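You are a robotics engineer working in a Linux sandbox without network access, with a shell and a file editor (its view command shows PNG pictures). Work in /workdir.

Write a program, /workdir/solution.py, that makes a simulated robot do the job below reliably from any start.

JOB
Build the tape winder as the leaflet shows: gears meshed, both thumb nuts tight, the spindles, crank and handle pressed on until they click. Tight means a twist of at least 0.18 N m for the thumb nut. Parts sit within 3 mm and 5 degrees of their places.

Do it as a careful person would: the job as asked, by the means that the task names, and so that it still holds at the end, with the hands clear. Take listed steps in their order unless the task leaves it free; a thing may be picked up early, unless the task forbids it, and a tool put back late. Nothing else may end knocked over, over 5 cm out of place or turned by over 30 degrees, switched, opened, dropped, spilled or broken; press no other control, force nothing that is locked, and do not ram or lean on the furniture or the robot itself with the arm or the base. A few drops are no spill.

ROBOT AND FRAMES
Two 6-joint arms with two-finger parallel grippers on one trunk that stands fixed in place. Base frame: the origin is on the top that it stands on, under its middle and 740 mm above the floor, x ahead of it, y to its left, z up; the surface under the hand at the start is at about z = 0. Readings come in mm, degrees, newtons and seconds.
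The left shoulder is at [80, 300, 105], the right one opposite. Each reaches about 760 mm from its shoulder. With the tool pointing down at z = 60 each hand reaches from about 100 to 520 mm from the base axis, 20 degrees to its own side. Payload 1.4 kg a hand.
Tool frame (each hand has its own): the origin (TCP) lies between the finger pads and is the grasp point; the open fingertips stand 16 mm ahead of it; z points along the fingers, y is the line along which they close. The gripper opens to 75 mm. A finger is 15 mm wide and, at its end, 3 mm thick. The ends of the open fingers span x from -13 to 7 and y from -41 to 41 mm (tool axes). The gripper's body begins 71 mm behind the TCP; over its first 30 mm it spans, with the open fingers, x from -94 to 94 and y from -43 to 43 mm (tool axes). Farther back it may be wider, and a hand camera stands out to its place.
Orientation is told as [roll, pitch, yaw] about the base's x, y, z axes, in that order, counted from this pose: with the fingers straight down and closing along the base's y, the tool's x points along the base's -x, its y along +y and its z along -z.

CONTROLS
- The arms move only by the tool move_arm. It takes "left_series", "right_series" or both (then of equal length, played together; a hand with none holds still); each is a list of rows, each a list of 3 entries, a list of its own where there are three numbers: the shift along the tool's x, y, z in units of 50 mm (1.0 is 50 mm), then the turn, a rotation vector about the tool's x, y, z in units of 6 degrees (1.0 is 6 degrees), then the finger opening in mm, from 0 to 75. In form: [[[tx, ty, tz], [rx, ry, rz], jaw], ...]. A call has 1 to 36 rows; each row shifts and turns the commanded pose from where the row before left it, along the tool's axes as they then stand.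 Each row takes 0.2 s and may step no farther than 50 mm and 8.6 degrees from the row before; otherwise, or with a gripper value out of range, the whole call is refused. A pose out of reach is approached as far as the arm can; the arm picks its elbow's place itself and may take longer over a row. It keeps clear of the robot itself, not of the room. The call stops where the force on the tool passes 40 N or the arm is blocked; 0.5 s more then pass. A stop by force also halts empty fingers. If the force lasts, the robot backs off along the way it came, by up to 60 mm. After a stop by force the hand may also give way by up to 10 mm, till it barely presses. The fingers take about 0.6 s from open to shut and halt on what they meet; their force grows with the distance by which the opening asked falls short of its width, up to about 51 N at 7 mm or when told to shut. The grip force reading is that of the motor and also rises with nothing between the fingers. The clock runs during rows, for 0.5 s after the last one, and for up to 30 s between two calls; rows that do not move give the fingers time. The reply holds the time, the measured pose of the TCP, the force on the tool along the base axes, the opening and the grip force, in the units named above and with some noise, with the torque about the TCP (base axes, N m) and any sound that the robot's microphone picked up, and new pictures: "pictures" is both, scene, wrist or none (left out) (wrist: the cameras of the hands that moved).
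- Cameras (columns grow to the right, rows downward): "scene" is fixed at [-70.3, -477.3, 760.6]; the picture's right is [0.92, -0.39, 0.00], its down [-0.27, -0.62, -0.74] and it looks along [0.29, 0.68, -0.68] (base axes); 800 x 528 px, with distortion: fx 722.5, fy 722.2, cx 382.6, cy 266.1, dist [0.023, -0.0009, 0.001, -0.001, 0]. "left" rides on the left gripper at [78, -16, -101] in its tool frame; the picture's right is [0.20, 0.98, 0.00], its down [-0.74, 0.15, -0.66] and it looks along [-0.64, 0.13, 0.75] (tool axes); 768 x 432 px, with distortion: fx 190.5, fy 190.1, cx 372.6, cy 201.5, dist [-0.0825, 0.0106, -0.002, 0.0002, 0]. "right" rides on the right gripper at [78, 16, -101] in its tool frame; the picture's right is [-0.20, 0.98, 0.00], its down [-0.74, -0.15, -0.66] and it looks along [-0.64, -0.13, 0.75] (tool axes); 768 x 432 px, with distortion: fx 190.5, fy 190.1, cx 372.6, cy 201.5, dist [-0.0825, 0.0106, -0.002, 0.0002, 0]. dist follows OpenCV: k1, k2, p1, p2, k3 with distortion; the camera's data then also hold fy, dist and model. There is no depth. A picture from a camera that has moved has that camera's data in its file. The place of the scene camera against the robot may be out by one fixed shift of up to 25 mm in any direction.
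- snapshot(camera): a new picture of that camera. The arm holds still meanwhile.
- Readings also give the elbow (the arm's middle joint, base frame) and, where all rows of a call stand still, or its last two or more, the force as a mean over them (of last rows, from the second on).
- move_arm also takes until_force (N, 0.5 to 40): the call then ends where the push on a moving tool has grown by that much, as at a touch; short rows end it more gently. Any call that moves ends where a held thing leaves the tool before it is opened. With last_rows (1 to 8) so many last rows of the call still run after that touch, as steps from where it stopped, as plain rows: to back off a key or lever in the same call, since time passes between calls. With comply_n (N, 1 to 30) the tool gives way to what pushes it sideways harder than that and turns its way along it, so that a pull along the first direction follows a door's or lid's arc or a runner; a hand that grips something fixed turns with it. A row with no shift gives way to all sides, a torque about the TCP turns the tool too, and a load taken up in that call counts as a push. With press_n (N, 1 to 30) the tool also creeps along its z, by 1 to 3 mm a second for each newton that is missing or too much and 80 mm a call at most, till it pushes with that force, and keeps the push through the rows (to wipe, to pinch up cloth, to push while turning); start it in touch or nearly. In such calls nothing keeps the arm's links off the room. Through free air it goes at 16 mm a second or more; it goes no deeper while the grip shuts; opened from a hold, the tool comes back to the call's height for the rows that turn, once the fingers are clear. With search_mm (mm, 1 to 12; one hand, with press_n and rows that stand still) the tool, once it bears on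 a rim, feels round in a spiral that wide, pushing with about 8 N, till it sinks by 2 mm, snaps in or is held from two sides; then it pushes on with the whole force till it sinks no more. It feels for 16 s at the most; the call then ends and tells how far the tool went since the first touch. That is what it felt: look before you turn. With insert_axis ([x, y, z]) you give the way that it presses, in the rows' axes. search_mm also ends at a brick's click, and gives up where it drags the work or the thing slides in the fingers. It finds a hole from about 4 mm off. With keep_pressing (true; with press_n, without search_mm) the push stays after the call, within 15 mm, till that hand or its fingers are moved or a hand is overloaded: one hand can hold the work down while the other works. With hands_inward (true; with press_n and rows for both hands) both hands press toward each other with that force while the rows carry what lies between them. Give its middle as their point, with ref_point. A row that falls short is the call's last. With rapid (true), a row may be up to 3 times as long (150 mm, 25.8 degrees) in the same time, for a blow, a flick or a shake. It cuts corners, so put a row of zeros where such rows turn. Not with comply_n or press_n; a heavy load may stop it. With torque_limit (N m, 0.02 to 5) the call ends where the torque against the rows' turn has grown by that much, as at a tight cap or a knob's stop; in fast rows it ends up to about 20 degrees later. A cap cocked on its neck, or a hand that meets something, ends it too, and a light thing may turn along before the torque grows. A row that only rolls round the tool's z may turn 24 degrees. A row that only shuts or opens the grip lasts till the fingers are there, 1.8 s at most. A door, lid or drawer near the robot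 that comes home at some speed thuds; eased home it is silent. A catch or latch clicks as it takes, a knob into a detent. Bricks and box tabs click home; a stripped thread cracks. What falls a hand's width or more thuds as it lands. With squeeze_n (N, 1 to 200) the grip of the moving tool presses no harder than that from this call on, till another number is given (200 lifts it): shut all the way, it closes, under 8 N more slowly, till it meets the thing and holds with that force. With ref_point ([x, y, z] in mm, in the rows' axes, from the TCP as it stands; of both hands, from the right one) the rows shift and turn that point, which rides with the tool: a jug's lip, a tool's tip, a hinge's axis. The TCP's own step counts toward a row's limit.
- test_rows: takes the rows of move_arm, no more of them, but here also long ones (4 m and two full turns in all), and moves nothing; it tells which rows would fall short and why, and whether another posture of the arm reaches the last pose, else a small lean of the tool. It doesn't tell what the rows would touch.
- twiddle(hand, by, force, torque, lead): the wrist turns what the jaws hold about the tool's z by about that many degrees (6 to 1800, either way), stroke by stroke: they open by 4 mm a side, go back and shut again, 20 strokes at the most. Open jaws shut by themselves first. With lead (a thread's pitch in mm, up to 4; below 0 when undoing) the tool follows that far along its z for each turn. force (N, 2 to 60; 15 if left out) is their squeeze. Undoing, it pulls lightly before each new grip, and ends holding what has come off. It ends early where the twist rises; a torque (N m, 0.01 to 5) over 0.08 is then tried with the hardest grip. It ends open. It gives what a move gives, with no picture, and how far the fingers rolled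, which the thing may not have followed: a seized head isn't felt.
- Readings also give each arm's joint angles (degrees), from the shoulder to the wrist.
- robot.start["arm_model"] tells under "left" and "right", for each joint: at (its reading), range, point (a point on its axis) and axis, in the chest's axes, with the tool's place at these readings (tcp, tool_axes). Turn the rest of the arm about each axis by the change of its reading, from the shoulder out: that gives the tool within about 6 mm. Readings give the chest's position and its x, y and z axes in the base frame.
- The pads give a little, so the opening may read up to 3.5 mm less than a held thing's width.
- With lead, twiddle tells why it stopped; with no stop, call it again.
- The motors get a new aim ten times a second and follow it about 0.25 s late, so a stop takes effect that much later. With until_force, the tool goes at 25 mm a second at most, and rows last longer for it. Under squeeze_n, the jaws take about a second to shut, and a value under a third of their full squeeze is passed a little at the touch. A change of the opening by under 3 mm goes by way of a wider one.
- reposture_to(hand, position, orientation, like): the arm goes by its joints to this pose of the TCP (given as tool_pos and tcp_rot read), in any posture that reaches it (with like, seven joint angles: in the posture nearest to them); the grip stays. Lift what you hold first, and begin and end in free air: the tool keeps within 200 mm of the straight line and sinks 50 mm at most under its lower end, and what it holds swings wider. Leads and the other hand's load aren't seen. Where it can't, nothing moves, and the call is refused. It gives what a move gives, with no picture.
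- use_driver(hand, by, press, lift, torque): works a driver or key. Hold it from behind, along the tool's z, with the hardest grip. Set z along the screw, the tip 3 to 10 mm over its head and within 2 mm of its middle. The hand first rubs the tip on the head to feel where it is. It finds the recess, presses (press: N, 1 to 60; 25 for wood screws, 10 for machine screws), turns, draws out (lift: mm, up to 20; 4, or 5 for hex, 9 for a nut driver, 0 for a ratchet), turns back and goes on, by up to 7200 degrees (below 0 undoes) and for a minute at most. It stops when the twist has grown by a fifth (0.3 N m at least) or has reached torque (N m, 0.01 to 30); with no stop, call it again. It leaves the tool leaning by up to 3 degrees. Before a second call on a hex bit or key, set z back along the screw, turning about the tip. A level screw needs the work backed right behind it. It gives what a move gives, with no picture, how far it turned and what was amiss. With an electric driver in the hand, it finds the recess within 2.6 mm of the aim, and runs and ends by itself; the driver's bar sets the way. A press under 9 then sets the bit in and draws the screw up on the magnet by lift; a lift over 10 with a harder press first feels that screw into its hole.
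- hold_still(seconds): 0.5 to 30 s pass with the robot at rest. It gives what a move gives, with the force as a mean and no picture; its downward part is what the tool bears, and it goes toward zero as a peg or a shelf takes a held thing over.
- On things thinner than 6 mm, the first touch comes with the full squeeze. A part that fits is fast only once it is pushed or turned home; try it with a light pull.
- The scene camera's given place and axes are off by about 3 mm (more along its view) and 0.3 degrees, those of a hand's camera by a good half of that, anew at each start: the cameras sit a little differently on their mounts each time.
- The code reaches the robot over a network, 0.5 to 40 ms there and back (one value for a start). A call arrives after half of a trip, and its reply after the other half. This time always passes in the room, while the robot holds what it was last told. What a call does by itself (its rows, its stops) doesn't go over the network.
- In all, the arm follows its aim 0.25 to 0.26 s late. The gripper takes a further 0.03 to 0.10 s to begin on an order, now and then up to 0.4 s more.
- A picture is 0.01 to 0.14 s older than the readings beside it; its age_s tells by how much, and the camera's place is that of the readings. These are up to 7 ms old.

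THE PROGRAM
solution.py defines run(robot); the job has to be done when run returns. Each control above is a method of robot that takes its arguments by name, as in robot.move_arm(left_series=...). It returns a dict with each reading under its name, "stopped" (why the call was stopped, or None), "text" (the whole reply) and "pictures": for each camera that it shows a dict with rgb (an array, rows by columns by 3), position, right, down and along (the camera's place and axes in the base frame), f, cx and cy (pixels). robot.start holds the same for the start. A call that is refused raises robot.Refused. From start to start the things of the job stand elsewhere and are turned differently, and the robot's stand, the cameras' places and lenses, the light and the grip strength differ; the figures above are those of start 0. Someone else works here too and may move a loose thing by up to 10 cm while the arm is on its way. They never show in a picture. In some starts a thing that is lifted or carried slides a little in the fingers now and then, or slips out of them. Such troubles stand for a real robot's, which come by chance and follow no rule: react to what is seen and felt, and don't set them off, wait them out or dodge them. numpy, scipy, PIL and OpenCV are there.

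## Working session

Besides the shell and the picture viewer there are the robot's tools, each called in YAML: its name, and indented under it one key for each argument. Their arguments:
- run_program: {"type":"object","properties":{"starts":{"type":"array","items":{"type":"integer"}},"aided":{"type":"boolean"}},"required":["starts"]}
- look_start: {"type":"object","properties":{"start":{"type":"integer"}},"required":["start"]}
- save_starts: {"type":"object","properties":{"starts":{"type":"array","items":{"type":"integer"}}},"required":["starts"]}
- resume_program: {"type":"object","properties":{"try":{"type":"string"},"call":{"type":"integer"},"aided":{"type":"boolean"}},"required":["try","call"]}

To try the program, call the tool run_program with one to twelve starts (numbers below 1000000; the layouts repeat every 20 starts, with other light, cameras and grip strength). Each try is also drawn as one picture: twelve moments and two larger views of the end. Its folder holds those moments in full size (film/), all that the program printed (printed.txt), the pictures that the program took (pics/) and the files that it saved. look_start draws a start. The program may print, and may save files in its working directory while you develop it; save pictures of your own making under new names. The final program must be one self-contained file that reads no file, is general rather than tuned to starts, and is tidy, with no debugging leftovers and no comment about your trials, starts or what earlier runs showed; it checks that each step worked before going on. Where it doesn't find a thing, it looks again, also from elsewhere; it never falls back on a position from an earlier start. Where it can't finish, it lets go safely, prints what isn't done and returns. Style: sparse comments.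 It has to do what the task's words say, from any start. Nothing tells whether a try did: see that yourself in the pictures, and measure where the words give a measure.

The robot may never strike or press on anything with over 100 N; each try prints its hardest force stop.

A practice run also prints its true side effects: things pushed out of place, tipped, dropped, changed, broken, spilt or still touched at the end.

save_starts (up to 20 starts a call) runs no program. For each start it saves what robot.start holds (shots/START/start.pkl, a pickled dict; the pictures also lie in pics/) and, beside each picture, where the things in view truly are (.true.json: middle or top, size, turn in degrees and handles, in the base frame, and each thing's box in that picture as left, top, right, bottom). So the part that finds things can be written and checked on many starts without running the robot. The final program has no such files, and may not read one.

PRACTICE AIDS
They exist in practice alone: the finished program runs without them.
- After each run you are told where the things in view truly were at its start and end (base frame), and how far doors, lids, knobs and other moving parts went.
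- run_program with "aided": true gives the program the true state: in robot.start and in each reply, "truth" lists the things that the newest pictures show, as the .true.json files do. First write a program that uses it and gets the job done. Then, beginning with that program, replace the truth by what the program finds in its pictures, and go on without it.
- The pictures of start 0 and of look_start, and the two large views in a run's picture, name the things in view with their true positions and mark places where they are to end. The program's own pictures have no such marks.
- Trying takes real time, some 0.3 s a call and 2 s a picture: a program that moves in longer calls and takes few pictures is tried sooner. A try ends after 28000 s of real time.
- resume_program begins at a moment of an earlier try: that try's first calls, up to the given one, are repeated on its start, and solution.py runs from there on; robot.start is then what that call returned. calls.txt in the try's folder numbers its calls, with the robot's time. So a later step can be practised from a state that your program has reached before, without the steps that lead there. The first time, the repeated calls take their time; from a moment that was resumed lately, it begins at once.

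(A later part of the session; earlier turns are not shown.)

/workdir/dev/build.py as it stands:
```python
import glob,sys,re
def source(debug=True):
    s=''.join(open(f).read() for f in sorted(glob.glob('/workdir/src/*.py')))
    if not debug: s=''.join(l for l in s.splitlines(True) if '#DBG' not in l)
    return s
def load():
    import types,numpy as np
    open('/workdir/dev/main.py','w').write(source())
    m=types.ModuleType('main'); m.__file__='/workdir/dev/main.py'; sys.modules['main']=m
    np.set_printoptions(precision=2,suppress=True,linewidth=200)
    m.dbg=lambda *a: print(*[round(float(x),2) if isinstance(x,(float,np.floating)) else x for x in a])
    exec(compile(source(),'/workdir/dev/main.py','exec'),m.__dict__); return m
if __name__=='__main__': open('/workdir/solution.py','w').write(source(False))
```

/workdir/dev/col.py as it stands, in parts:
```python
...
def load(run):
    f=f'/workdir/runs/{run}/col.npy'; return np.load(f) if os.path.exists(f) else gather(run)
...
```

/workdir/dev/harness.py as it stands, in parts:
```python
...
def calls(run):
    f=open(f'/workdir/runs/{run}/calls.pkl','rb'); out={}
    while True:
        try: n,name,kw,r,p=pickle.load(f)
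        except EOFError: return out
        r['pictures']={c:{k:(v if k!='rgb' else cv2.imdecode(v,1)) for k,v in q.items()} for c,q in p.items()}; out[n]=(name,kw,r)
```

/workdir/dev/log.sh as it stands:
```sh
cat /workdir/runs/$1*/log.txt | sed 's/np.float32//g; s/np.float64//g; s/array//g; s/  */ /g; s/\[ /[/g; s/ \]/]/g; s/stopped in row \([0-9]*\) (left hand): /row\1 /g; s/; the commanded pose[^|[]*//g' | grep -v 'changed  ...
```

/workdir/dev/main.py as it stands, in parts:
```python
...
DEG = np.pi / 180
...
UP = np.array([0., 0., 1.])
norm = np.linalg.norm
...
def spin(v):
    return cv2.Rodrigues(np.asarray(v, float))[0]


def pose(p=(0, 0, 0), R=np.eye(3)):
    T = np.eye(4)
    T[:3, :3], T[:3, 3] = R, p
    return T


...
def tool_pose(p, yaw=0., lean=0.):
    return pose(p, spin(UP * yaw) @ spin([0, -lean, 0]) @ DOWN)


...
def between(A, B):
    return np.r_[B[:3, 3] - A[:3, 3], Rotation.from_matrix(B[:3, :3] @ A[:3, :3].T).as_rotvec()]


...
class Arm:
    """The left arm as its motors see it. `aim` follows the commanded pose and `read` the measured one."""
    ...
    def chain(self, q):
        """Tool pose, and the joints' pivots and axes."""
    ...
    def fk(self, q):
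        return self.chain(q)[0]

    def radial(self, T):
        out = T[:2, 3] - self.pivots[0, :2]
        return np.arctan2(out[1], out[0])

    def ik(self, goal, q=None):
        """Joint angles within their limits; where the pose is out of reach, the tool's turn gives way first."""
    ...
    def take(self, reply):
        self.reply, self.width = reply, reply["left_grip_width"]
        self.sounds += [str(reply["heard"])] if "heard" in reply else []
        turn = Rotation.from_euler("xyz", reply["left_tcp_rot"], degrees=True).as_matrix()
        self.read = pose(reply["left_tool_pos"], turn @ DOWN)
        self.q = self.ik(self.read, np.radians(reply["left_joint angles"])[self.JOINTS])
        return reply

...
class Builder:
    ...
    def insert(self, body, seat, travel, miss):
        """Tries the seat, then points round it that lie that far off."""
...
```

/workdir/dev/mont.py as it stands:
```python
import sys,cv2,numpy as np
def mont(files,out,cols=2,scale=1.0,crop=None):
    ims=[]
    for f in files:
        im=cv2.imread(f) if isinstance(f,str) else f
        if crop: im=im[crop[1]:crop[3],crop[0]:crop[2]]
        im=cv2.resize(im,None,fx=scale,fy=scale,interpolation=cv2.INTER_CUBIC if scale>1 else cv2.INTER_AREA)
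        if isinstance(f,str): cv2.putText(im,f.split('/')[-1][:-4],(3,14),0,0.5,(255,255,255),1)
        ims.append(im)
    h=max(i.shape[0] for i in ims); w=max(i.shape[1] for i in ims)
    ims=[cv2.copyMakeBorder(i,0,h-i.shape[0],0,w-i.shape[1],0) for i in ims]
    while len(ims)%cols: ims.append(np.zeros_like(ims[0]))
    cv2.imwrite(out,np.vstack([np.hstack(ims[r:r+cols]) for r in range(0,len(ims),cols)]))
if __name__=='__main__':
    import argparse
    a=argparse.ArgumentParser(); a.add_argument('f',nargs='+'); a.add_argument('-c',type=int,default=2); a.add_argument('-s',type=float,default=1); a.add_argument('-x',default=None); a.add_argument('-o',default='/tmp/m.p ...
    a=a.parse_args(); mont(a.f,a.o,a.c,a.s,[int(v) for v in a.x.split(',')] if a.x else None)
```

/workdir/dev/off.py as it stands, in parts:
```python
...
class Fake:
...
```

View /tmp/m.png

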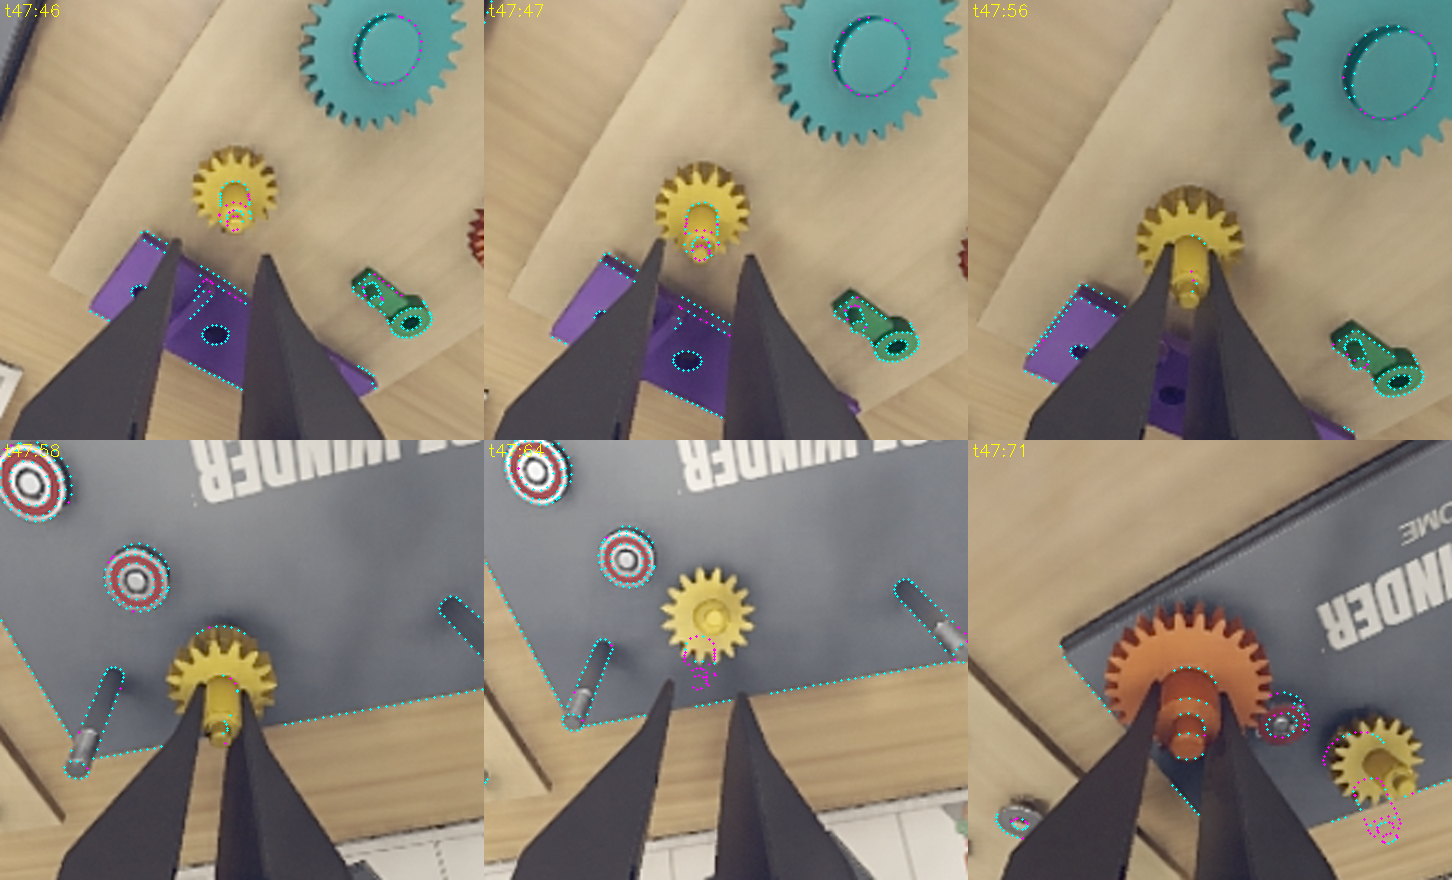

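```bash
cd /workdir; for r in 016_start45 016_start46; do echo $r; sh dev/log.sh $r 170 | grep -v "align\|^found\|at grip\|^ nut\|^ stroke\|^ pic" | sed -n '/tight call/,$p' | awk '/tight call/{c++} c>=2' ; done;  sh dev/log.sh 016_start44 170 | grep -v "align\|^found\|at grip\|^ nut\|^ stroke" | sed -n '/placed crank call/,/fell off/p'
```

```text
016_start45
== tight call 338 t=904.3 real=1178
grip idler spindle 11.76 -54.87 16.0 [54.86 46.62 60.42 56.95 89.99 -0.01]
 above [0.19 -0.1 0.01] 0.84 0.69
 held 0.31 14.6 50.9 [2.24 -0.2 19.7] was [2.07 -0.46 19.77]
 relocate idler spindle [(0.19), (0.19), (0.1), (0.09), (0.07), (0.07), (0.11), (0.04), (0.05), (0.07)]
 in hand 14.6 [2.12 -0.15 19.23] [7.39 -14.83 53.95] 0.2 0.96
 over [-1.02 -1. 8.86 -0.02 -0.21 0.03] [0. 0.]
 press 6 True [-1.3, 0.6, 0.0] [1.1 0. -2.3] [2.04 -0.26 2.93]
 in [0.07 -0.98 6.57 -0.02 -0.21 0.03]
 press 8 True [-0.6, 0.6, 0.9] [-0.3 -0.3 0.2] [-0.3 -0.3 0.2]
 in [-0.23 -1.27 6.77 -0.02 -0.21 -0.07]
TROUBLE idler spindle it does not go on
 in hand 14.6 [2.27 -0.11 19.38] [6.5 -13.11 54.03] 0.33 0.94
 over [-0.16 0.1 8.78 0.45 0.06 0.31] [-0. 0.]
 press 6 True [-2.3, 0.8, -0.2] [-0.5 0. -2.2] [0.43 -0.28 3.05]
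 in [-0.61 0.11 6.54 0.37 -0.12 0.26]
 press 8 True [-1.1, 1.0, 1.0] [-0.6 0.3 -0.3] [-0.6 0.3 -0.3]
 in [-1.3 0.4 6.31 0.39 0.19 0.24]
 over [-1.53 -0.48 8.5 -0.04 -0.04 0.15] [-1.6 -0.05]
 press 6 True [-2.5, 1.2, -1.6] [-1.2 0.4 -2.] [-0.26 0.12 3.24]
 in [-2.83 -0.07 6.58 -0.02 0.27 0.13]
 press 8 True [-2.0, 0.1, 0.0] [-1.3 0.9 0.1] [-1.3 0.9 0.1]
 in [-4.23 0.86 6.77 0.13 0.62 0.03]
 over [1.08 -2.5 9.83 -0.35 0.31 -0.18] [0.05 -1.6]
 press 6 True [-0.1, -0.3, 0.7] [-0.3 0.9 -3.3] [0.61 0.63 1.98]
 in [0.78 -1.61 6.53 -0.39 0.22 -0.01]
 press 8 True [0.9, 0.6, 0.1] [-0.2 -1. 0.] [-0.2 -1. 0.]
 in [0.64 -2.54 6.49 -0.33 0.09 -0.23]
 over [1.46 -0.49 6.43 0.17 -0.03 0.07] [1.6 0.05]
 press 6 True [0.2, -0.4, -1.2] [0.1 0.8 0.3] [1.08 0.51 5.57]
 in [1.56 0.21 6.72 0.03 -0.07 0.15]
 press 8 True [-2.5, -0.8, -0.9] [-0.9 1.8 -6.] [-0.9 1.8 -6.]
 in [0.52 2.18 0.88 0.44 0.37 0.09] snap
 left at [0.04 0.06 1.07 -0.13 -0.05 0.09] 0.95 0.74
== placed idler spindle call 379 t=1000.8 real=1301
grip drive spindle 14.24 -60.46 12.0 [60.45 43.85 65.1 59.04 89.99 -0.01]
 above [0.49 0.29 0.02] 1.0 0.63
 held 0.41 14.8 51.2 [1.25 -0.22 18.02] was [1.02 -0.14 18.07]
yaw 8.34
 in hand 14.8 [1.27 -0.22 17.98] [6.79 -11.38 59.93] 0.36 0.9
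 over [-0.54 0.06 8.21 0.09 -0.22 -0.09] [0. 0.]
 press 6 True [-1.8, 0.2, 0.0] [-1. 0.2 -7.7] [-0.09 -0.22 -2.3]
 in [-1.55 0.42 0.55 0.19 -0.19 0.01] snap
 left at [-0.23 -0.1 -0.76 0.1 0.05 0.01] 0.98 0.72
== placed drive spindle call 392 t=1043.7 real=1350
grip crank 8.23 63.42 0.0 [-44.2 25.38 96.06 58.55 89.99 19.23]
 above [-0.12 -0.07 0.] 0.97 0.77
 held 0.7 20.5 51.1 [0.03 -0.23 18.36] was [-0.01 -0.18 18.32]
yaw 8.01
 in hand 20.5 [-0.3 -0.23 18.06] [-0.2 0.3 -69.86] 0.69 0.97
 over [-0.33 -0.53 12.82 -0.15 -0.13 -0.16] [0. 0.]
 press 6 True [-1.5, 1.1, -0.2] [-0.1 1. -12.9] [0.89 0.34 -8.06]
 in [-0.44 0.59 -0.02 -0.25 -0.16 0.04] snap
 left at [-0.01 0.14 -0.87 -0.25 0.14 0.62] 0.93 0.8
== placed crank call 407 t=1085.8 real=1389
grip handle 13.05 -50.0 24.0 [49.99 45.56 62.19 48.25 89.99 -0.01]
 above [1.34 0.48 -0.] 1.0 0.5
 held 0.6 17.3 51.5 [3.5 -0.23 23.96] was [3.64 -0.33 23.92]
 in hand 17.2 [3.88 -0.23 24.18] [10.47 -22.45 49.08] 0.74 0.83
 over [0.2 0.52 14.8 -0.03 -0. -0.04] [0. 0.]
 press 6 True [0.1, -0.4, 0.3] [0.4 -4. -5.8] [0.8 -4.48 -2.04]
 in [0.46 -3.81 8.86 -1.06 0.36 -0.04]
 press 8 True [-0.8, 2.6, -2.0] [-2. 0.2 -2.8] [-2. 0.2 -2.8]
 in [-1.75 -3.42 6.1 -0.76 0.88 -0.22]
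 press 11 True [-0.3, 0.5, 0.0] [2.5 -3.6 -6.5] [2.5 -3.6 -6.5]
 in [1. -7.2 -0.53 -1.53 0.4 -0.16]
 press 16 True [-0.8, 0.6, 1.0] [2.1 -3.8 -0.1] [2.1 -3.8 -0.1]
 in [3.48 -11.59 -0.82 -2.9 -0.44 -0.2]
 press 24 False [-4.0, 3.1, 17.6] [5.6 -8.5 0.] [-1.27 0.59 -5.6]
 in [9.92 -20.91 -1.12 -4.83 -2.21 -0.48]
 relocate handle [(0.04), (0.05), (0.07), (0.08)]
 left at [0. -0.01 0.97 -0.03 -0.09 -0.52] 0.36 None
== placed handle call 426 t=1148.0 real=1486
016_start46
== tight call 285 t=814.8 real=1101
grip idler spindle 12.39 -56.88 20.0 [56.87 42.81 67.58 49.61 90. 0.]
 above [-0.03 -0.05 0.] 0.85 0.68
 held 0.22 14.8 52.9 [2.39 0.42 20.01] was [2.49 0.45 19.98]
 relocate idler spindle [(0.23), (0.24), (0.17), (0.2), (0.19), (0.15), (0.12), (0.08), (0.05), (0.21)]
 in hand 14.8 [2.29 0.3 18.98] [10.22 -18.88 55.96] 0.29 0.9
 over [-0.04 0.15 9.44 0.34 0.02 -0.18] [0. 0.]
 press 6 True [1.4, -0.3, 0.4] [-0.1 -0.2 -2.9] [0.83 -0.45 2.26]
 in [-0.02 -0.01 6.46 0.37 -0.26 -0.09]
 press 8 True [-2.7, 0.4, -1.8] [0.1 0.2 -4.9] [0.1 0.2 -4.9]
 in [-0.04 0.3 1.64 0.65 0.13 -0.13] snap
 left at [0.08 0.02 -0.33 -0.06 -0.02 -0.13] 0.99 0.41
== placed idler spindle call 301 t=856.6 real=1150
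grip drive spindle 14.24 -62.38 12.0 [62.37 45.04 63. 59.97 90. 0.]
 above [0.14 0.02 0.] 1.0 0.61
 held 0.18 14.7 53.1 [2.71 0.43 19.84] was [2.35 0.22 19.91]
yaw 9.44
 relocate drive spindle [(0.35), (0.25), (0.13), (0.21), (0.08), (0.12), (0.15), (0.09), (0.14), (0.06)]
 in hand 14.7 [1.22 0.28 20.89] [6.33 -10.58 61.49] 0.38 0.81
 over [0.39 0.58 7.56 0.09 -0.18 -0.01] [0. 0.]
 press 6 True [-0.2, -0.1, 0.9] [0.5 -1.5 -7.4] [1.34 -1.94 -2.06]
 in [1.06 -1.04 0.07 -0.35 -0.62 -0.16] snap
 left at [0.15 0.11 -0.19 -0.08 -0.02 -0.16] 0.94 0.71
== placed drive spindle call 312 t=896.1 real=1196
grip crank 10.82 67.58 0.0 [-40.18 25.1 96.48 58.42 90. 27.4]
 above [0.38 -0.07 -0.03] 0.96 0.7
 held 0.59 20.8 53.0 [0.29 0.43 18.18] was [0.52 0.38 18.14]
yaw 8.32
 in hand 20.8 [0.21 0.45 18.8] [-0.15 -0. -70.68] 0.63 0.99
 over [0.38 -0.27 13.34 0.01 0.11 0.25] [0. 0.]
 press 6 True [0.7, 0.2, -0.2] [-0.4 1.1 -15.] [0.54 0.4 -10.18]
 in [0.05 0.82 -1.6 -0.01 0.2 0.36] snap
 left at [-0.05 -0.03 -1.22 0.03 0.32 -0.3] 0.95 0.72
== placed crank call 325 t=931.3 real=1232
grip handle 14.65 -51.99 24.0 [51.99 46.71 60.23 49.05 90. 0.]
 above [0.78 0.08 0.01] 1.0 0.36
 held 0.47 17.4 52.8 [5.7 0.43 25.68] was [5.53 0.38 25.74]
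 in hand 17.5 [5.67 0.44 25.39] [11.22 -22.92 50.89] 0.62 0.77
 over [-0.35 -0.05 16.55 -0.1 -0.02 0.19] [0. 0.]
 press 6 True [-1.1, 0.6, 1.9] [0.1 -1. -16.5] [0.43 -1.46 -12.94]
 in [-0.14 -1.15 0.04 -0.43 -0.01 0.15] snap
 left at [-0.13 -0.23 -0.08 0.13 -0.05 0.15] 0.89 0.29
== placed handle call 336 t=977.7 real=1289
== placed crank call 387 t=1029.9 real=1312
grip handle 14.32 -48.7 28.0 [48.7 44.77 64.7 42.53 90. -0.]
 above [0.33 0.28 -0.] 1.0 0.57
 held 0.6 17.2 59.9 [6.68 -0.01 25.52] was [6.73 -0.12 25.51]
 pic397 nu [-0.2 -0.22 -0.31] spind2:0.0/0.0
 in hand 17.2 [6.64 -0.07 25.36] [12.21 -26.85 48.08] 0.85 0.8
 over [0.62 -0.42 17.49 -0.01 0.01 0.04] [0. 0.]
 press 6 True [0.8, 0.6, -0.4] [-1.1 -3.7 -8.8] [-0.81 -4.07 -6.56]
 in [0.07 -4.78 8.87 -1.27 -0.06 -0.25]
 press 8 True [-0.6, 0.5, 0.7] [1.1 -2.8 -9.2] [1.1 -2.8 -9.2]
 in [1.73 -7.62 -0.14 -1.87 -0.46 -0.36]
 press 11 True [-0.3, -0.3, 1.0] [2.5 -4.2 -0.6] [2.5 -4.2 -0.6]
 in [5.15 -11.91 -0.26 -3.13 -1.48 -0.33]
 press 16 True [-2.1, 3.4, 1.6] [5.7 -8.9 -1.1] [5.7 -8.9 -1.1]
 in [12.73 -20.75 -0.41 -5.31 -3.55 -0.34]
 press 24 False [-1.2, -0.3, 11.7] [7.4 -10. -1.2] [-1.38 1.36 -8.8]
 in [22.15 -30.41 -0.6 -7.53 -5.69 -0.67]
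 pic406 nu [-0.19 -0.14 -0.64] spind2:0.0/0.0 crank3:0.8/0.1 doubl4:0.9/0.2 crank5:0.3/0.0 pilla14:0.6/0.2 handl17:0.2/0.0
 relocate handle [(0.02), (0.02), (0.04), (0.04)]
 left at [0.09 0.08 0.75 -0.04 -0.18 -1.03] 0.17 None
TROUBLE handle it fell off
```

```bash
cd /workdir; python3 - <<'E'
import sys; sys.path.insert(0,'dev')
from harness import *
for run,rng in (('016_start45',range(416,429)),('016_start44',range(397,407))):
  C=calls(run)
  for n in rng:
    name,kw,r=C[n]; print(n,{k:v for k,v in kw.items() if 'series' not in k},len(kw.get('left_series',[])),r['time'],r['left_tool_pos'],r['left_grip_width'],r.get('heard'),r['left_force'])
E
ls runs/016_start45/ov | tail -4;  python3 dev/ovs.py 016_start45:417,426 016_start44:397,406 016_start46:332,336 -b 270,80,490,260 -z 2.2 -c 4
```

```text
416 {'pictures': 'none'} 8 1126.6 [226.5, 113.6, 101.1] 17.2 None [-0.4, -0.2, 1.3]
417 {'pictures': 'none'} 8 1128.8 [222.3, 112.5, 99.7] 17.2 None [0.3, -0.1, 1.6]
418 {'pictures': 'none'} 8 1130.9 [224.8, 113.2, 99.4] 17.2 None [-0.7, 0.5, 1.6]
419 {'pictures': 'none', 'until_force': 6} 13 1133.0 [225.2, 109.2, 93.6] 17.2 None [0.1, -0.4, 0.3]
420 {'pictures': 'none', 'until_force': 8} 11 1134.5 [223.2, 109.4, 90.8] 17.2 None [-0.8, 2.6, -2.0]
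421 {'pictures': 'none', 'until_force': 11} 12 1137.2 [225.7, 105.8, 84.3] 17.2 None [-0.3, 0.5, 0.0]
422 {'pictures': 'none', 'until_force': 16} 12 1139.7 [227.8, 102.0, 84.2] 17.2 None [-0.8, 0.6, 1.0]
423 {'pictures': 'none', 'until_force': 24} 16 1143.5 [241.0, 84.1, 78.6] 17.1 None [-4.0, 3.1, 17.6]
424 {'pictures': 'none'} 2 1144.5 [233.4, 93.5, 84.2] 17.1 None [-1.7, 3.3, -0.1]
425 {'pictures': 'none'} 2 1145.7 [228.9, 99.4, 81.2] 28.2 None [-0.8, 0.2, 1.0]
426 {'pictures': 'wrist'} 9 1148.0 [227.4, 101.5, 107.7] 28.2 None [-1.0, 0.3, -4.7]
427 {'pictures': 'none'} 3 1153.6 [227.8, 101.2, 124.7] 28.2 None [-0.3, 1.6, -1.3]
428 {'pictures': 'none'} 2 1154.6 [228.4, 101.6, 152.4] 74.7 None [-1.9, 1.9, -2.9]
397 {'pictures': 'wrist'} 23 1069.3 [175.8, 137.1, 89.0] 17.2 None [-0.8, -1.1, 1.9]
398 {'pictures': 'none'} 8 1074.1 [177.9, 134.9, 91.7] 17.2 None [0.5, 0.5, 2.0]
399 {'pictures': 'none', 'until_force': 6} 14 1076.1 [176.8, 131.2, 82.9] 17.2 None [0.8, 0.6, -0.4]
400 {'pictures': 'none', 'until_force': 8} 11 1078.4 [177.9, 128.4, 73.7] 17.2 None [-0.6, 0.5, 0.7]
401 {'pictures': 'none', 'until_force': 11} 9 1080.3 [180.4, 124.2, 73.1] 17.2 None [-0.3, -0.3, 1.0]
402 {'pictures': 'none', 'until_force': 16} 12 1083.0 [186.1, 115.3, 72.0] 17.2 None [-2.1, 3.4, 1.6]
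403 {'pictures': 'none', 'until_force': 24} 16 1086.8 [203.7, 93.9, 63.2] 17.2 None [-1.2, -0.3, 11.7]
404 {'pictures': 'none'} 1 1087.7 [193.5, 105.3, 70.8] 17.2 None [-2.8, 0.5, -1.8]
405 {'pictures': 'none'} 2 1088.8 [188.0, 111.8, 66.9] 28.1 None [-1.3, -0.5, 0.4]
406 {'pictures': 'wrist'} 9 1091.2 [187.1, 113.1, 95.6] 28.1 None [-2.4, 1.6, -3.0]
408.jpg
412.jpg
414.jpg
426.jpg
```

```bash
cd /workdir; python3 dev/ovs.py 016_start45:414,426 016_start44:397,406 016_start46:332,336 016_start47:342,346 -b 290,110,470,280 -z 2.6 -c 4
```

```text
(no output)
```

View /tmp/m.png

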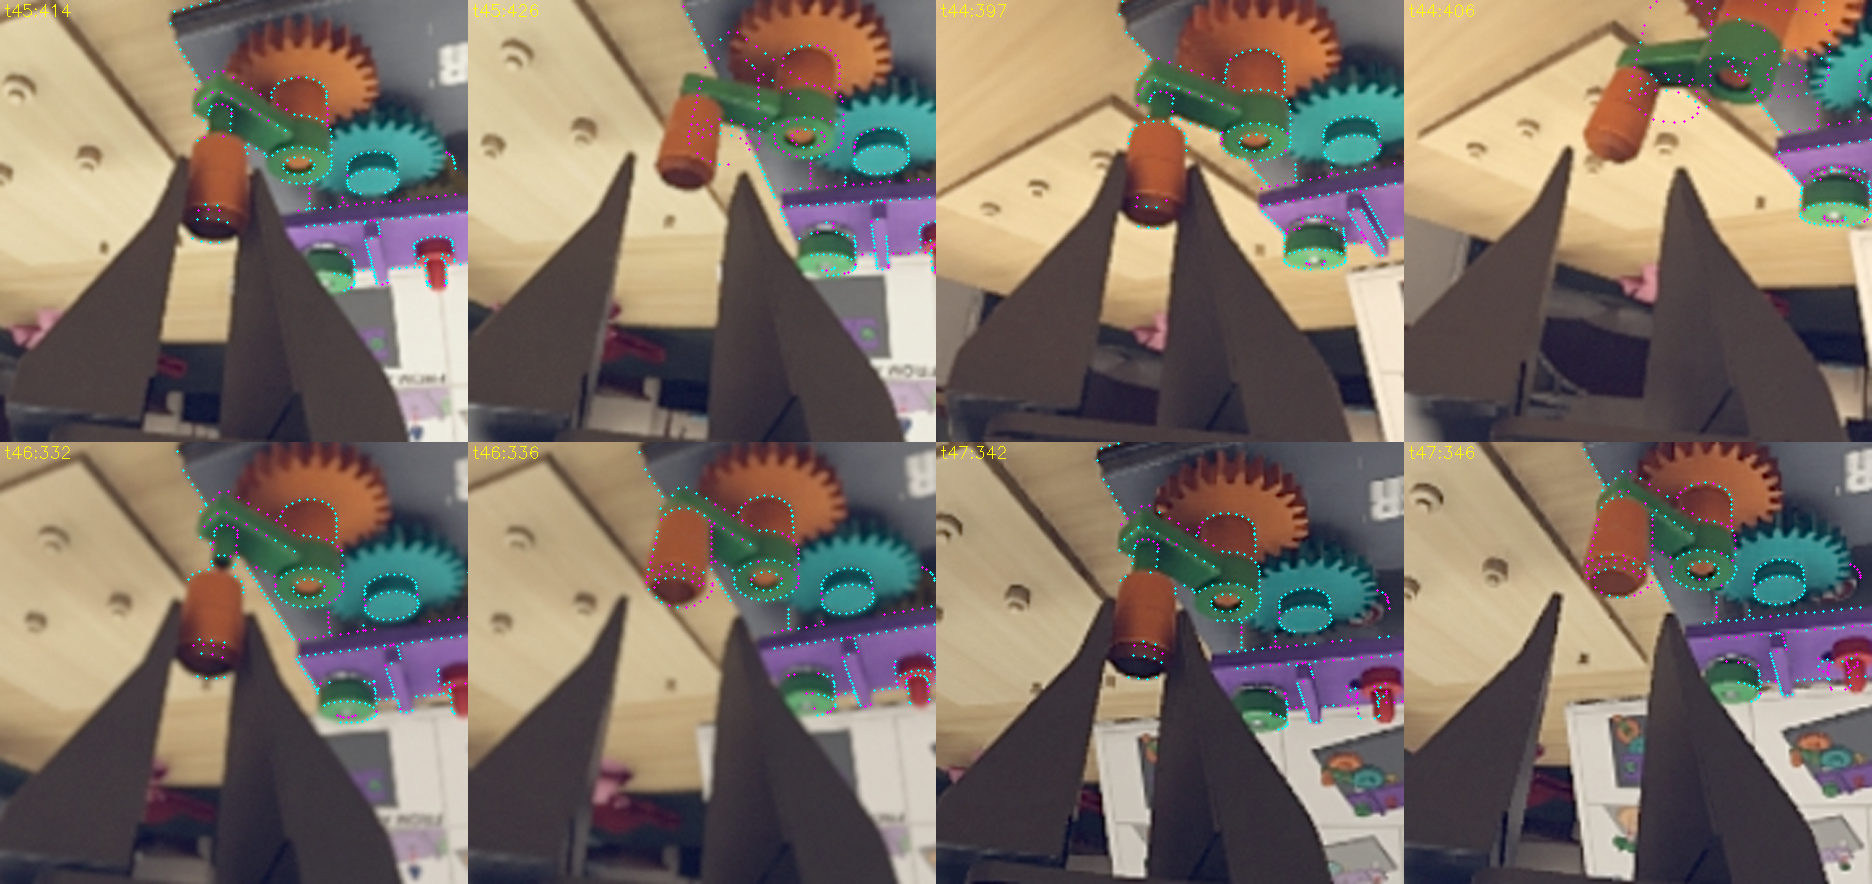

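```bash
cd /workdir; grep -h -A1 "^gone" runs/01[456]*/log.txt | grep -v "^--" | cut -c1-100 | paste - - ; grep -c "^gone" runs/01[456]*/log.txt; python3 - <<'E'
import sys; sys.path.insert(0,'dev')
from off import *
from main import *
ims=[cv2.imread(f'runs/{r}/ov/{n:03d}.jpg') for r,n in (('016_start47',43),('016_start47',127),('015_start43',16),('015_start42',42))]
print([i.shape for i in ims]); mont([cv2.resize(i,None,fx=900/i.shape[1],fy=900/i.shape[1]) for i in ims],'/tmp/m.png',2)
E
```

```text
gone idler spindle 15 0.35	   pic2 nu [ 0.07 -0.16 -0.05] beari6:1.0/0.3 idler15:0.3/0.0
gone thumb nut 9 0.13	   pic154 nu [ 0.   -0.37  0.06] deck1:0.9/0.1 thumb9:0.1/0.0
gone spindle gear 2 0.0	found spindle gear 0.88 [315.25 432.11   9.35] -0.93 [np.float32(0.92)]
gone idler spindle 15 0.31	   pic16 nu [-0.75 -0.19 -0.17] idler15:0.3/0.0
gone washer 12 0.33	   pic13 nu [-0.06  0.04  0.12] washe12:0.3/0.0
gone handle 17 0.19	   pic413 nu [-0.18 -0.15 -0.1 ] crank3:0.7/0.2 doubl4:1.0/0.2 crank5:0.2/0.0 handl17:0.2/0.0
gone deck 1 0.0	   pic2 nu [0.13 0.13 0.13] deck1:0.0/0.0
gone deck 1 0.0	   pic6 nu [-0.02 -0.05  0.02] deck1:0.0/0.0
gone pillar 13 0.3	   pic142 nu [-0.7  -0.3   0.26] pilla13:0.3/0.0
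gone bearing 8 0.18	   pic18 nu [-0.43 -0.55  0.02] beari8:0.2/0.0
gone thumb nut 10 0.28	   pic87 nu [-0.86  0.02 -0.16] spind2:0.5/0.7 thumb10:0.3/0.0
gone spindle gear 2 0.28	   pic43 nu [-0.09 -0.67 -0.39] spind2:0.3/0.0
gone thumb nut 9 0.17	   pic127 nu [-0.21 -0.47  0.07] deck1:0.8/0.2 spind2:0.0/0.0 thumb9:0.2/0.0
runs/014_start41/log.txt:2
runs/014_start42/log.txt:0
runs/015_start42/log.txt:1
runs/015_start43/log.txt:1
runs/016_start44/log.txt:2
runs/016_start45/log.txt:3
runs/016_start46/log.txt:2
runs/016_start47/log.txt:2
[(540, 1536, 3), (540, 1536, 3), (540, 1536, 3), (540, 1536, 3)]
```

```bash
cd /workdir; cat > /tmp/k.py <<'E'
import sys; sys.path.insert(0,'/workdir/dev')
from off import *
from main import *
for run in ('016_start44','016_start45','016_start46'):
    C=calls(run); a=Arm(Fake(pickle.load(open(f'/workdir/runs/{run}/start.pkl','rb')))); aim=a.read; X=[];Y=[]
    for n in sorted(C):
        name,kw,r=C[n]
        for t,w,j in kw['left_series']: aim=aim@pose(np.array(t)*50,spin(np.array(w)*6*DEG))
        a.take(r)
        if r['stopped']: aim=a.read; continue
        qc=a.ik(aim,a.q); T,piv,ax=a.chain(a.q)
        if norm(between(a.fk(qc),aim)[:3])>.3: continue
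        J=np.c_[np.cross(ax,T[:3,3]-piv)/1000,ax]
        X.append(qc-a.q); Y.append(J@np.r_[r['left_force'],r['left_torque']])
    X,Y=np.array(X),np.array(Y); print(run,len(X))
    for j in range(6):
        p=np.polyfit(X[:,j],Y[:,j],1); print(j,p,np.corrcoef(X[:,j],Y[:,j])[0,1].round(2),(np.percentile(X[:,j],[1,10,50,90,99])/DEG))
E
python3 /tmp/k.py
```

```text
016_start44 403
0 [-11.6    0.04] -0.24 [-0.52 -0.33 -0.05  0.28  0.5 ]
1 [-8.17 -0.24] -0.21 [-1.52 -1.05 -0.24  0.65  1.16]
2 [-36.41  -0.09] -0.49 [-0.98 -0.47  0.52  1.13  1.62]
3 [-2.33 -0.18] -0.04 [-1.5  -1.03 -0.44  0.21  0.79]
4 [-0.67 -0.05] -0.04 [-0.83 -0.55 -0.01  0.39  0.64]
5 [-2.1   0.02] -0.24 [-2.65 -0.48 -0.04  0.34  0.67]
016_start45 389
0 [-11.85   0.05] -0.22 [-0.59 -0.35 -0.07  0.2   0.54]
1 [-8.13 -0.26] -0.21 [-1.84 -1.21 -0.12  0.7   1.04]
2 [-35.79  -0.1 ] -0.56 [-1.15 -0.45  0.43  1.35  1.88]
3 [ 5.36 -0.13] 0.1 [-1.51 -1.15 -0.4   0.23  0.8 ]
4 [-0.54 -0.05] -0.03 [-0.67 -0.38  0.08  0.59  0.91]
5 [-1.6   0.01] -0.17 [-2.57 -0.59 -0.1   0.21  0.51]
016_start46 315
0 [-13.64   0.08] -0.27 [-0.43 -0.28 -0.    0.43  0.72]
1 [-5.64 -0.23] -0.15 [-1.6  -1.21 -0.17  0.6   1.04]
2 [-43.17  -0.07] -0.56 [-0.98 -0.51  0.44  1.17  1.52]
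3 [15.68 -0.06] 0.24 [-1.71 -1.11 -0.46  0.09  0.67]
4 [ 2.41 -0.06] 0.12 [-0.9  -0.31  0.02  0.4   1.06]
5 [-1.83  0.03] -0.22 [-2.84 -0.54 -0.01  0.45  0.91]
```

View /tmp/m.png

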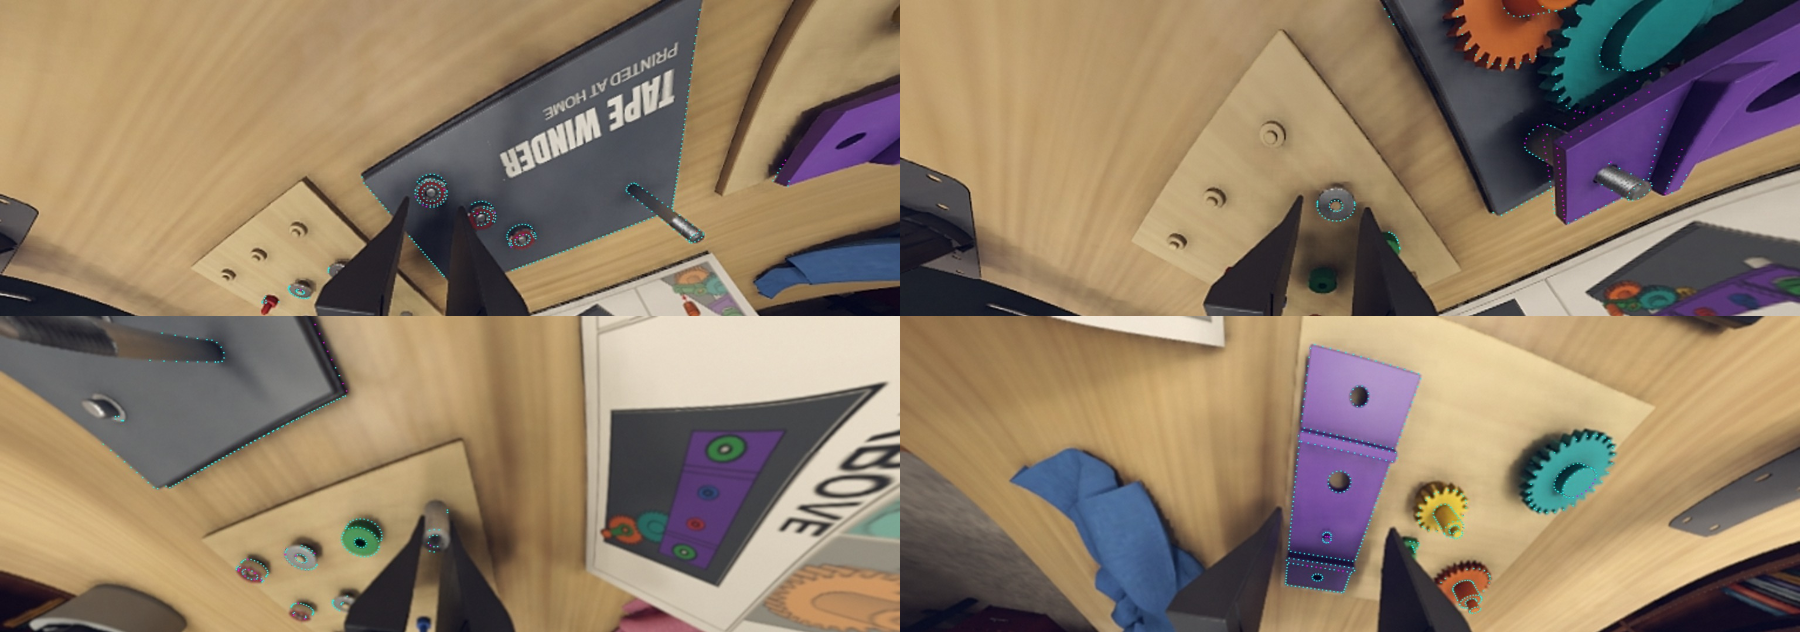

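```bash
cd /workdir; cat > /tmp/k.py <<'E'
import sys; sys.path.insert(0,'/workdir/dev')
from off import *
from main import *
import glob
for p in sorted(glob.glob('/workdir/runs/*/calls.pkl')):
    run=p.split('/')[-2]
    try: C=calls(run); a=Arm(Fake(pickle.load(open(f'/workdir/runs/{run}/start.pkl','rb'))))
    except Exception as e: continue
    aim=a.read; ok=True
    for n in sorted(C):
        name,kw,r=C[n]
        if name!='move_arm' or 'press_n' in kw or 'comply_n' in kw or 'left_series' not in kw: ok=False; continue
        for t,w,j in kw['left_series']: aim=aim@pose(np.array(t)*50,spin(np.array(w)*6*DEG))
        a.take(r)
        if r['stopped']: aim=a.read; ok=True; continue
        if not ok or abs(r['left_force'][2])<7: continue
        qc=a.ik(aim,a.q); T,piv,ax=a.chain(a.q)
        J=np.c_[np.cross(ax,T[:3,3]-piv)/1000,ax]; tau=J@np.r_[r['left_force'],r['left_torque']]; dq=qc-a.q
        print(run,n,r['left_force'],'dq',dq[1:4]/DEG,'tau',tau[1:4],'k',(-tau/dq)[1:4],'d',between(a.read,aim)[:3])
E
python3 /tmp/k.py | head -40
```

```text
010_start42 275 [3.4, -1.9, 8.2] dq [-0.63  2.22 -0.94] tau [-2.02 -2.65 -0.52] k [-182.97   68.25  -31.64] d [-6.14  1.35 -6.19]
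010_start42 276 [3.6, 0.7, 7.3] dq [-0.77  2.42 -1.18] tau [-1.8  -2.42 -0.52] k [-134.44   57.34  -25.19] d [-6.2   0.09 -6.44]
016_start44 403 [-1.2, -0.3, 11.7] dq [1.69 2.83 3.56] tau [-2.57 -4.03 -1.18] k [87.36 81.55 19.  ] d [-18.98  22.76 -29.9 ]
016_start45 423 [-4.0, 3.1, 17.6] dq [2.86 3.34 1.04] tau [-4.08 -4.42 -0.35] k [81.62 75.78 19.25] d [-14.47  18.49 -33.58]
016_start47 49 [2.5, 1.0, 8.0] dq [ 0.92  1.57 -1.81] tau [-1.97 -2.42 -0.29] k [122.59  88.35  -9.25] d [ -2.1   -1.21 -10.44]
016_start47 50 [2.5, 0.4, 8.7] dq [ 1.1   1.87 -2.3 ] tau [-2.11 -2.48 -0.2 ] k [109.78  75.83  -5.05] d [ -2.09  -1.12 -12.54]
016_start47 51 [3.4, 0.1, 10.6] dq [ 1.28  2.18 -2.78] tau [-2.61 -3.1  -0.31] k [116.72  81.38  -6.4 ] d [ -2.09  -1.12 -14.64]
016_start47 52 [3.3, 1.0, 13.1] dq [ 1.43  2.43 -3.18] tau [-3.22 -3.7  -0.3 ] k [129.44  87.22  -5.33] d [ -2.08  -1.22 -16.34]
016_start47 53 [4.0, 1.1, 14.1] dq [ 1.61  2.73 -3.67] tau [-3.44 -4.07 -0.37] k [122.21  85.26  -5.71] d [ -2.08  -1.22 -18.44]
016_start47 54 [1.9, -0.2, 14.6] dq [ 2.29  2.52 -3.63] tau [-3.45 -3.45  0.17] k [86.23 78.27  2.71] d [ -1.87  -1.32 -20.44]
016_start47 55 [1.4, -0.5, 16.1] dq [ 2.5   2.81 -4.12] tau [-3.73 -3.53  0.4 ] k [85.56 72.03  5.57] d [ -1.87  -1.22 -22.54]
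016_start47 56 [0.2, -0.2, 16.8] dq [ 2.6   2.81 -4.13] tau [-3.74 -3.27  0.75] k [82.55 66.67 10.34] d [ -2.37  -0.32 -22.94]
```

```bash
cd /workdir; cat > /tmp/c.py <<'E'
import sys; sys.path.insert(0,'/workdir/dev')
from off import *
from main import *
a=Arm(Fake(pickle.load(open('/workdir/runs/016_start45/start.pkl','rb'))))
K=np.array([80,80,80,20,15,8.])
for p in [(232,117,54),(190,120,54),(261,136,20),(335,180,20),(335,132,60),(335,222,58),(335,268,60)]:
    out=[]
    for lean in (0,5,10,15,20,28):
        T=tool_pose((0,0,0),a.radial(pose(p)),lean*DEG); T[:3,3]=np.array(p)+UP*10-T[:3,:3]@[0,0,16]
        q=a.ik(T); T2,piv,ax=a.chain(q); J=np.c_[np.cross(ax,np.array(p)-piv)/1000,ax].T
        d=J@((J[2]*1)/K); r=a.radial(pose(p))
        out.append(f'{lean}:{(d[0]*np.cos(r)+d[1]*np.sin(r))*1000:.2f}/{d[2]*1000:.1f}/{norm(d[3:])/DEG:.2f}')
    print(p,*out)
E
python3 /tmp/c.py; for r in 016_start44 016_start45 016_start46 016_start47; do echo $r; sh dev/log.sh $r 100 | grep "^ over\|^ in \[\|^grip\|TROU" | awk '/^grip/{printf "\n%s %s: ",$2,$3} /^ over/{printf " |"} /^ in /{gsub(/\[/,""); printf " (%.1f %.1f z%.1f)",$2,$3,$4} /TROU/{printf " T"}'; echo; done
```

```text
(232, 117, 54) 0:0.36/1.3/0.19 5:0.75/1.3/0.27 10:1.14/1.4/0.35 15:1.53/1.6/0.43 20:1.90/1.9/0.51 28:2.42/2.4/0.64
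(190, 120, 54) 0:0.34/1.1/0.16 5:0.73/1.2/0.25 10:1.12/1.3/0.33 15:1.49/1.5/0.41 20:1.85/1.7/0.49 28:2.34/2.2/0.62
(261, 136, 20) 0:0.51/1.3/0.19 5:0.91/1.3/0.27 10:1.32/1.4/0.35 15:1.72/1.6/0.43 20:2.10/1.8/0.51 28:2.65/2.3/0.63
(335, 180, 20) 0:0.54/1.6/0.22 5:0.95/1.6/0.30 10:1.36/1.7/0.38 15:1.76/1.9/0.46 20:2.15/2.1/0.54 28:2.72/2.6/0.66
(335, 132, 60) 0:0.34/1.8/0.24 5:0.74/1.8/0.32 10:1.14/1.9/0.40 15:1.54/2.1/0.48 20:1.92/2.3/0.56 28:2.48/2.8/0.68
(335, 222, 58) 0:0.35/1.5/0.21 5:0.74/1.6/0.29 10:1.14/1.7/0.37 15:1.54/1.8/0.45 20:1.91/2.1/0.53 28:2.45/2.6/0.66
(335, 268, 60) 0:0.34/1.4/0.20 5:0.73/1.5/0.29 10:1.13/1.6/0.37 15:1.52/1.8/0.45 20:1.89/2.0/0.53 28:2.42/2.5/0.65
016_start44

bearing 1.55:  | (-0.5 -0.4 z0.9)
bearing 3.5:  | (0.1 0.1 z1.3) (0.1 -0.3 z1.4)
bearing 2.5:  | (1.1 0.2 z0.6)
spindle gear:  | (-0.8 -0.3 z0.8)
crank gear:  | (-0.9 -0.6 z5.8) (-0.4 -0.3 z0.3)
double gear:  | (-5.2 3.7 z6.7) (-5.5 3.6 z6.6) (-6.9 4.1 z6.5) T | (0.1 0.5 z0.7)
pillar 5.62:  | (-0.0 -0.4 z0.6)
pillar 10.98:  | (0.1 0.1 z0.0)
deck 5.33:  | (0.6 0.5 z0.1)
washer 6.13:  | (-1.2 -0.5 z18.1) (-0.6 1.2 z8.2)
washer 14.36:  | (0.3 -1.4 z16.7) (0.0 -1.5 z16.7) T | (0.3 -0.5 z5.5)
thumb nut:  | (-0.1 0.9 z5.7) (-0.4 1.0 z5.7) T | (-0.3 -0.4 z-0.3)
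thumb nut:  | (-0.6 -0.4 z-0.3)
idler spindle:  | (-3.3 -1.0 z6.5) (-1.5 -1.1 z6.4) T | (0.2 0.2 z0.4)
drive spindle:  | (0.0 0.0 z0.2)
crank 10.29:  | (-0.6 0.5 z-1.2)
handle 14.32:  | (0.1 -4.8 z8.9) (1.7 -7.6 z-0.1) (5.2 -11.9 z-0.3) (12.7 -20.8 z-0.4) (22.1 -30.4 z-0.6) T
handle 1.48:  T
handle 1.49:  T
handle 1.48:  | (-2.0 3.4 z-8.8) (-4.8 0.4 z-14.1) (-7.6 -1.1 z-16.3) (-10.3 -8.6 z-25.6) (-14.4 -18.6 z-28.6)
016_start45

bearing 1.89:  | (0.4 0.6 z0.2)
bearing 1.17:  | (0.2 1.6 z6.3) (0.7 2.0 z6.3) T | (-0.1 -0.4 z-0.3)
bearing 1.83:  | (0.2 -0.3 z-0.9)
spindle gear:  | (-1.0 0.4 z0.6)
crank gear:  | (-0.3 -0.0 z-0.1)
double gear:  | (-1.3 -5.3 z6.1) (-0.9 -5.2 z6.1) (-1.2 -5.0 z7.0) T | (1.3 1.4 z0.5)
pillar 2.55:  | (-1.4 0.4 z0.4)
pillar 8.17:  | (-0.3 -0.9 z0.0)
deck 5.2:  | (-0.1 0.7 z0.1)
washer 9.97:  | (-0.1 0.6 z7.1)
washer 11.29:  | (-0.6 -0.4 z6.7)
thumb nut:  | (-1.3 -0.4 z5.5) (-1.4 -0.7 z5.5) T | (-0.6 -0.1 z4.9) (-0.7 -0.8 z-1.3)
thumb nut:  | (-1.1 -0.6 z-0.9)
idler spindle:  | (0.1 -1.0 z6.6) (-0.2 -1.3 z6.8) T | (-0.6 0.1 z6.5) (-1.3 0.4 z6.3) | (-2.8 -0.1 z6.6) (-4.2 0.9 z6.8) | (0.8 -1.6 z6.5) (0.6 -2.5 z6.5) | (1.6 0.2 z6.7) (0.5 2.2 z0.9)
drive spindle:  | (-1.6 0.4 z0.6)
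crank 8.23:  | (-0.4 0.6 z-0.0)
handle 13.05:  | (0.5 -3.8 z8.9) (-1.8 -3.4 z6.1) (1.0 -7.2 z-0.5) (3.5 -11.6 z-0.8) (9.9 -20.9 z-1.1)
016_start46

bearing 1.88:  | (-1.4 -0.5 z0.1)
bearing 0.23:  | (0.2 0.7 z1.2) (0.3 0.2 z1.2)
bearing 2.92:  | (0.3 -0.0 z0.1)
spindle gear:  | (-0.2 1.1 z0.4)
crank gear:  | (0.1 -0.4 z-0.1)
double gear:  | (0.8 0.3 z0.1)
pillar 2.55:  | (-0.1 0.2 z0.3)
pillar 8.54:  | (0.0 1.1 z0.6)
deck 5.31:  | (-1.2 -0.5 z-0.5)
washer 8.34:  | (0.3 0.1 z5.6)
washer 8.37:  | (0.3 0.2 z5.5)
thumb nut:  | (0.1 -0.7 z-0.5)
thumb nut:  | (-0.0 -0.2 z6.8) (-0.1 -0.0 z6.7) T | (-1.3 0.2 z-0.4)
idler spindle:  | (-0.0 -0.0 z6.5) (-0.0 0.3 z1.6)
drive spindle:  | (1.1 -1.0 z0.1)
crank 10.82:  | (0.1 0.8 z-1.6)
handle 14.65:  | (-0.1 -1.1 z0.0)
016_start47

bearing 1.89:  | (0.5 0.1 z-0.0)
bearing 1.05:  | (-0.4 -0.6 z1.2) (-1.1 -0.6 z1.5)
bearing 2.07:  | (-0.3 -0.1 z-0.1)
spindle gear:  | (-3.4 1.5 z2.1) (-5.5 2.8 z1.5)
crank gear:  | (-0.7 0.0 z0.1)
double gear:  | (-0.7 -0.3 z0.1)
pillar 2.56:  | (-1.1 0.9 z1.2)
pillar 8.08:  | (-1.1 -0.0 z0.4)
deck 5.19:  | (-0.5 0.3 z3.6) (-0.6 0.6 z3.6)
washer 9.34:  | (-1.4 1.1 z7.2)
washer 13.24:  | (-1.0 0.2 z8.4) (-1.2 0.4 z8.5)
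thumb nut:  | (-0.9 0.5 z5.9) (-1.1 -0.7 z-0.5)
thumb nut:  | (-0.5 0.9 z6.5) (-1.7 -0.3 z-0.3)
idler spindle:  | (-0.9 -0.7 z1.6)
drive spindle:  | (-0.1 -0.2 z0.1) (-2.4 1.4 z0.3) (-5.0 2.4 z0.2) (-7.7 3.6 z0.3) (-11.3 4.7 z0.5)
crank 9.25:  | (-1.2 0.2 z0.6)
handle 13.31:  | (0.3 -2.5 z0.7)
```

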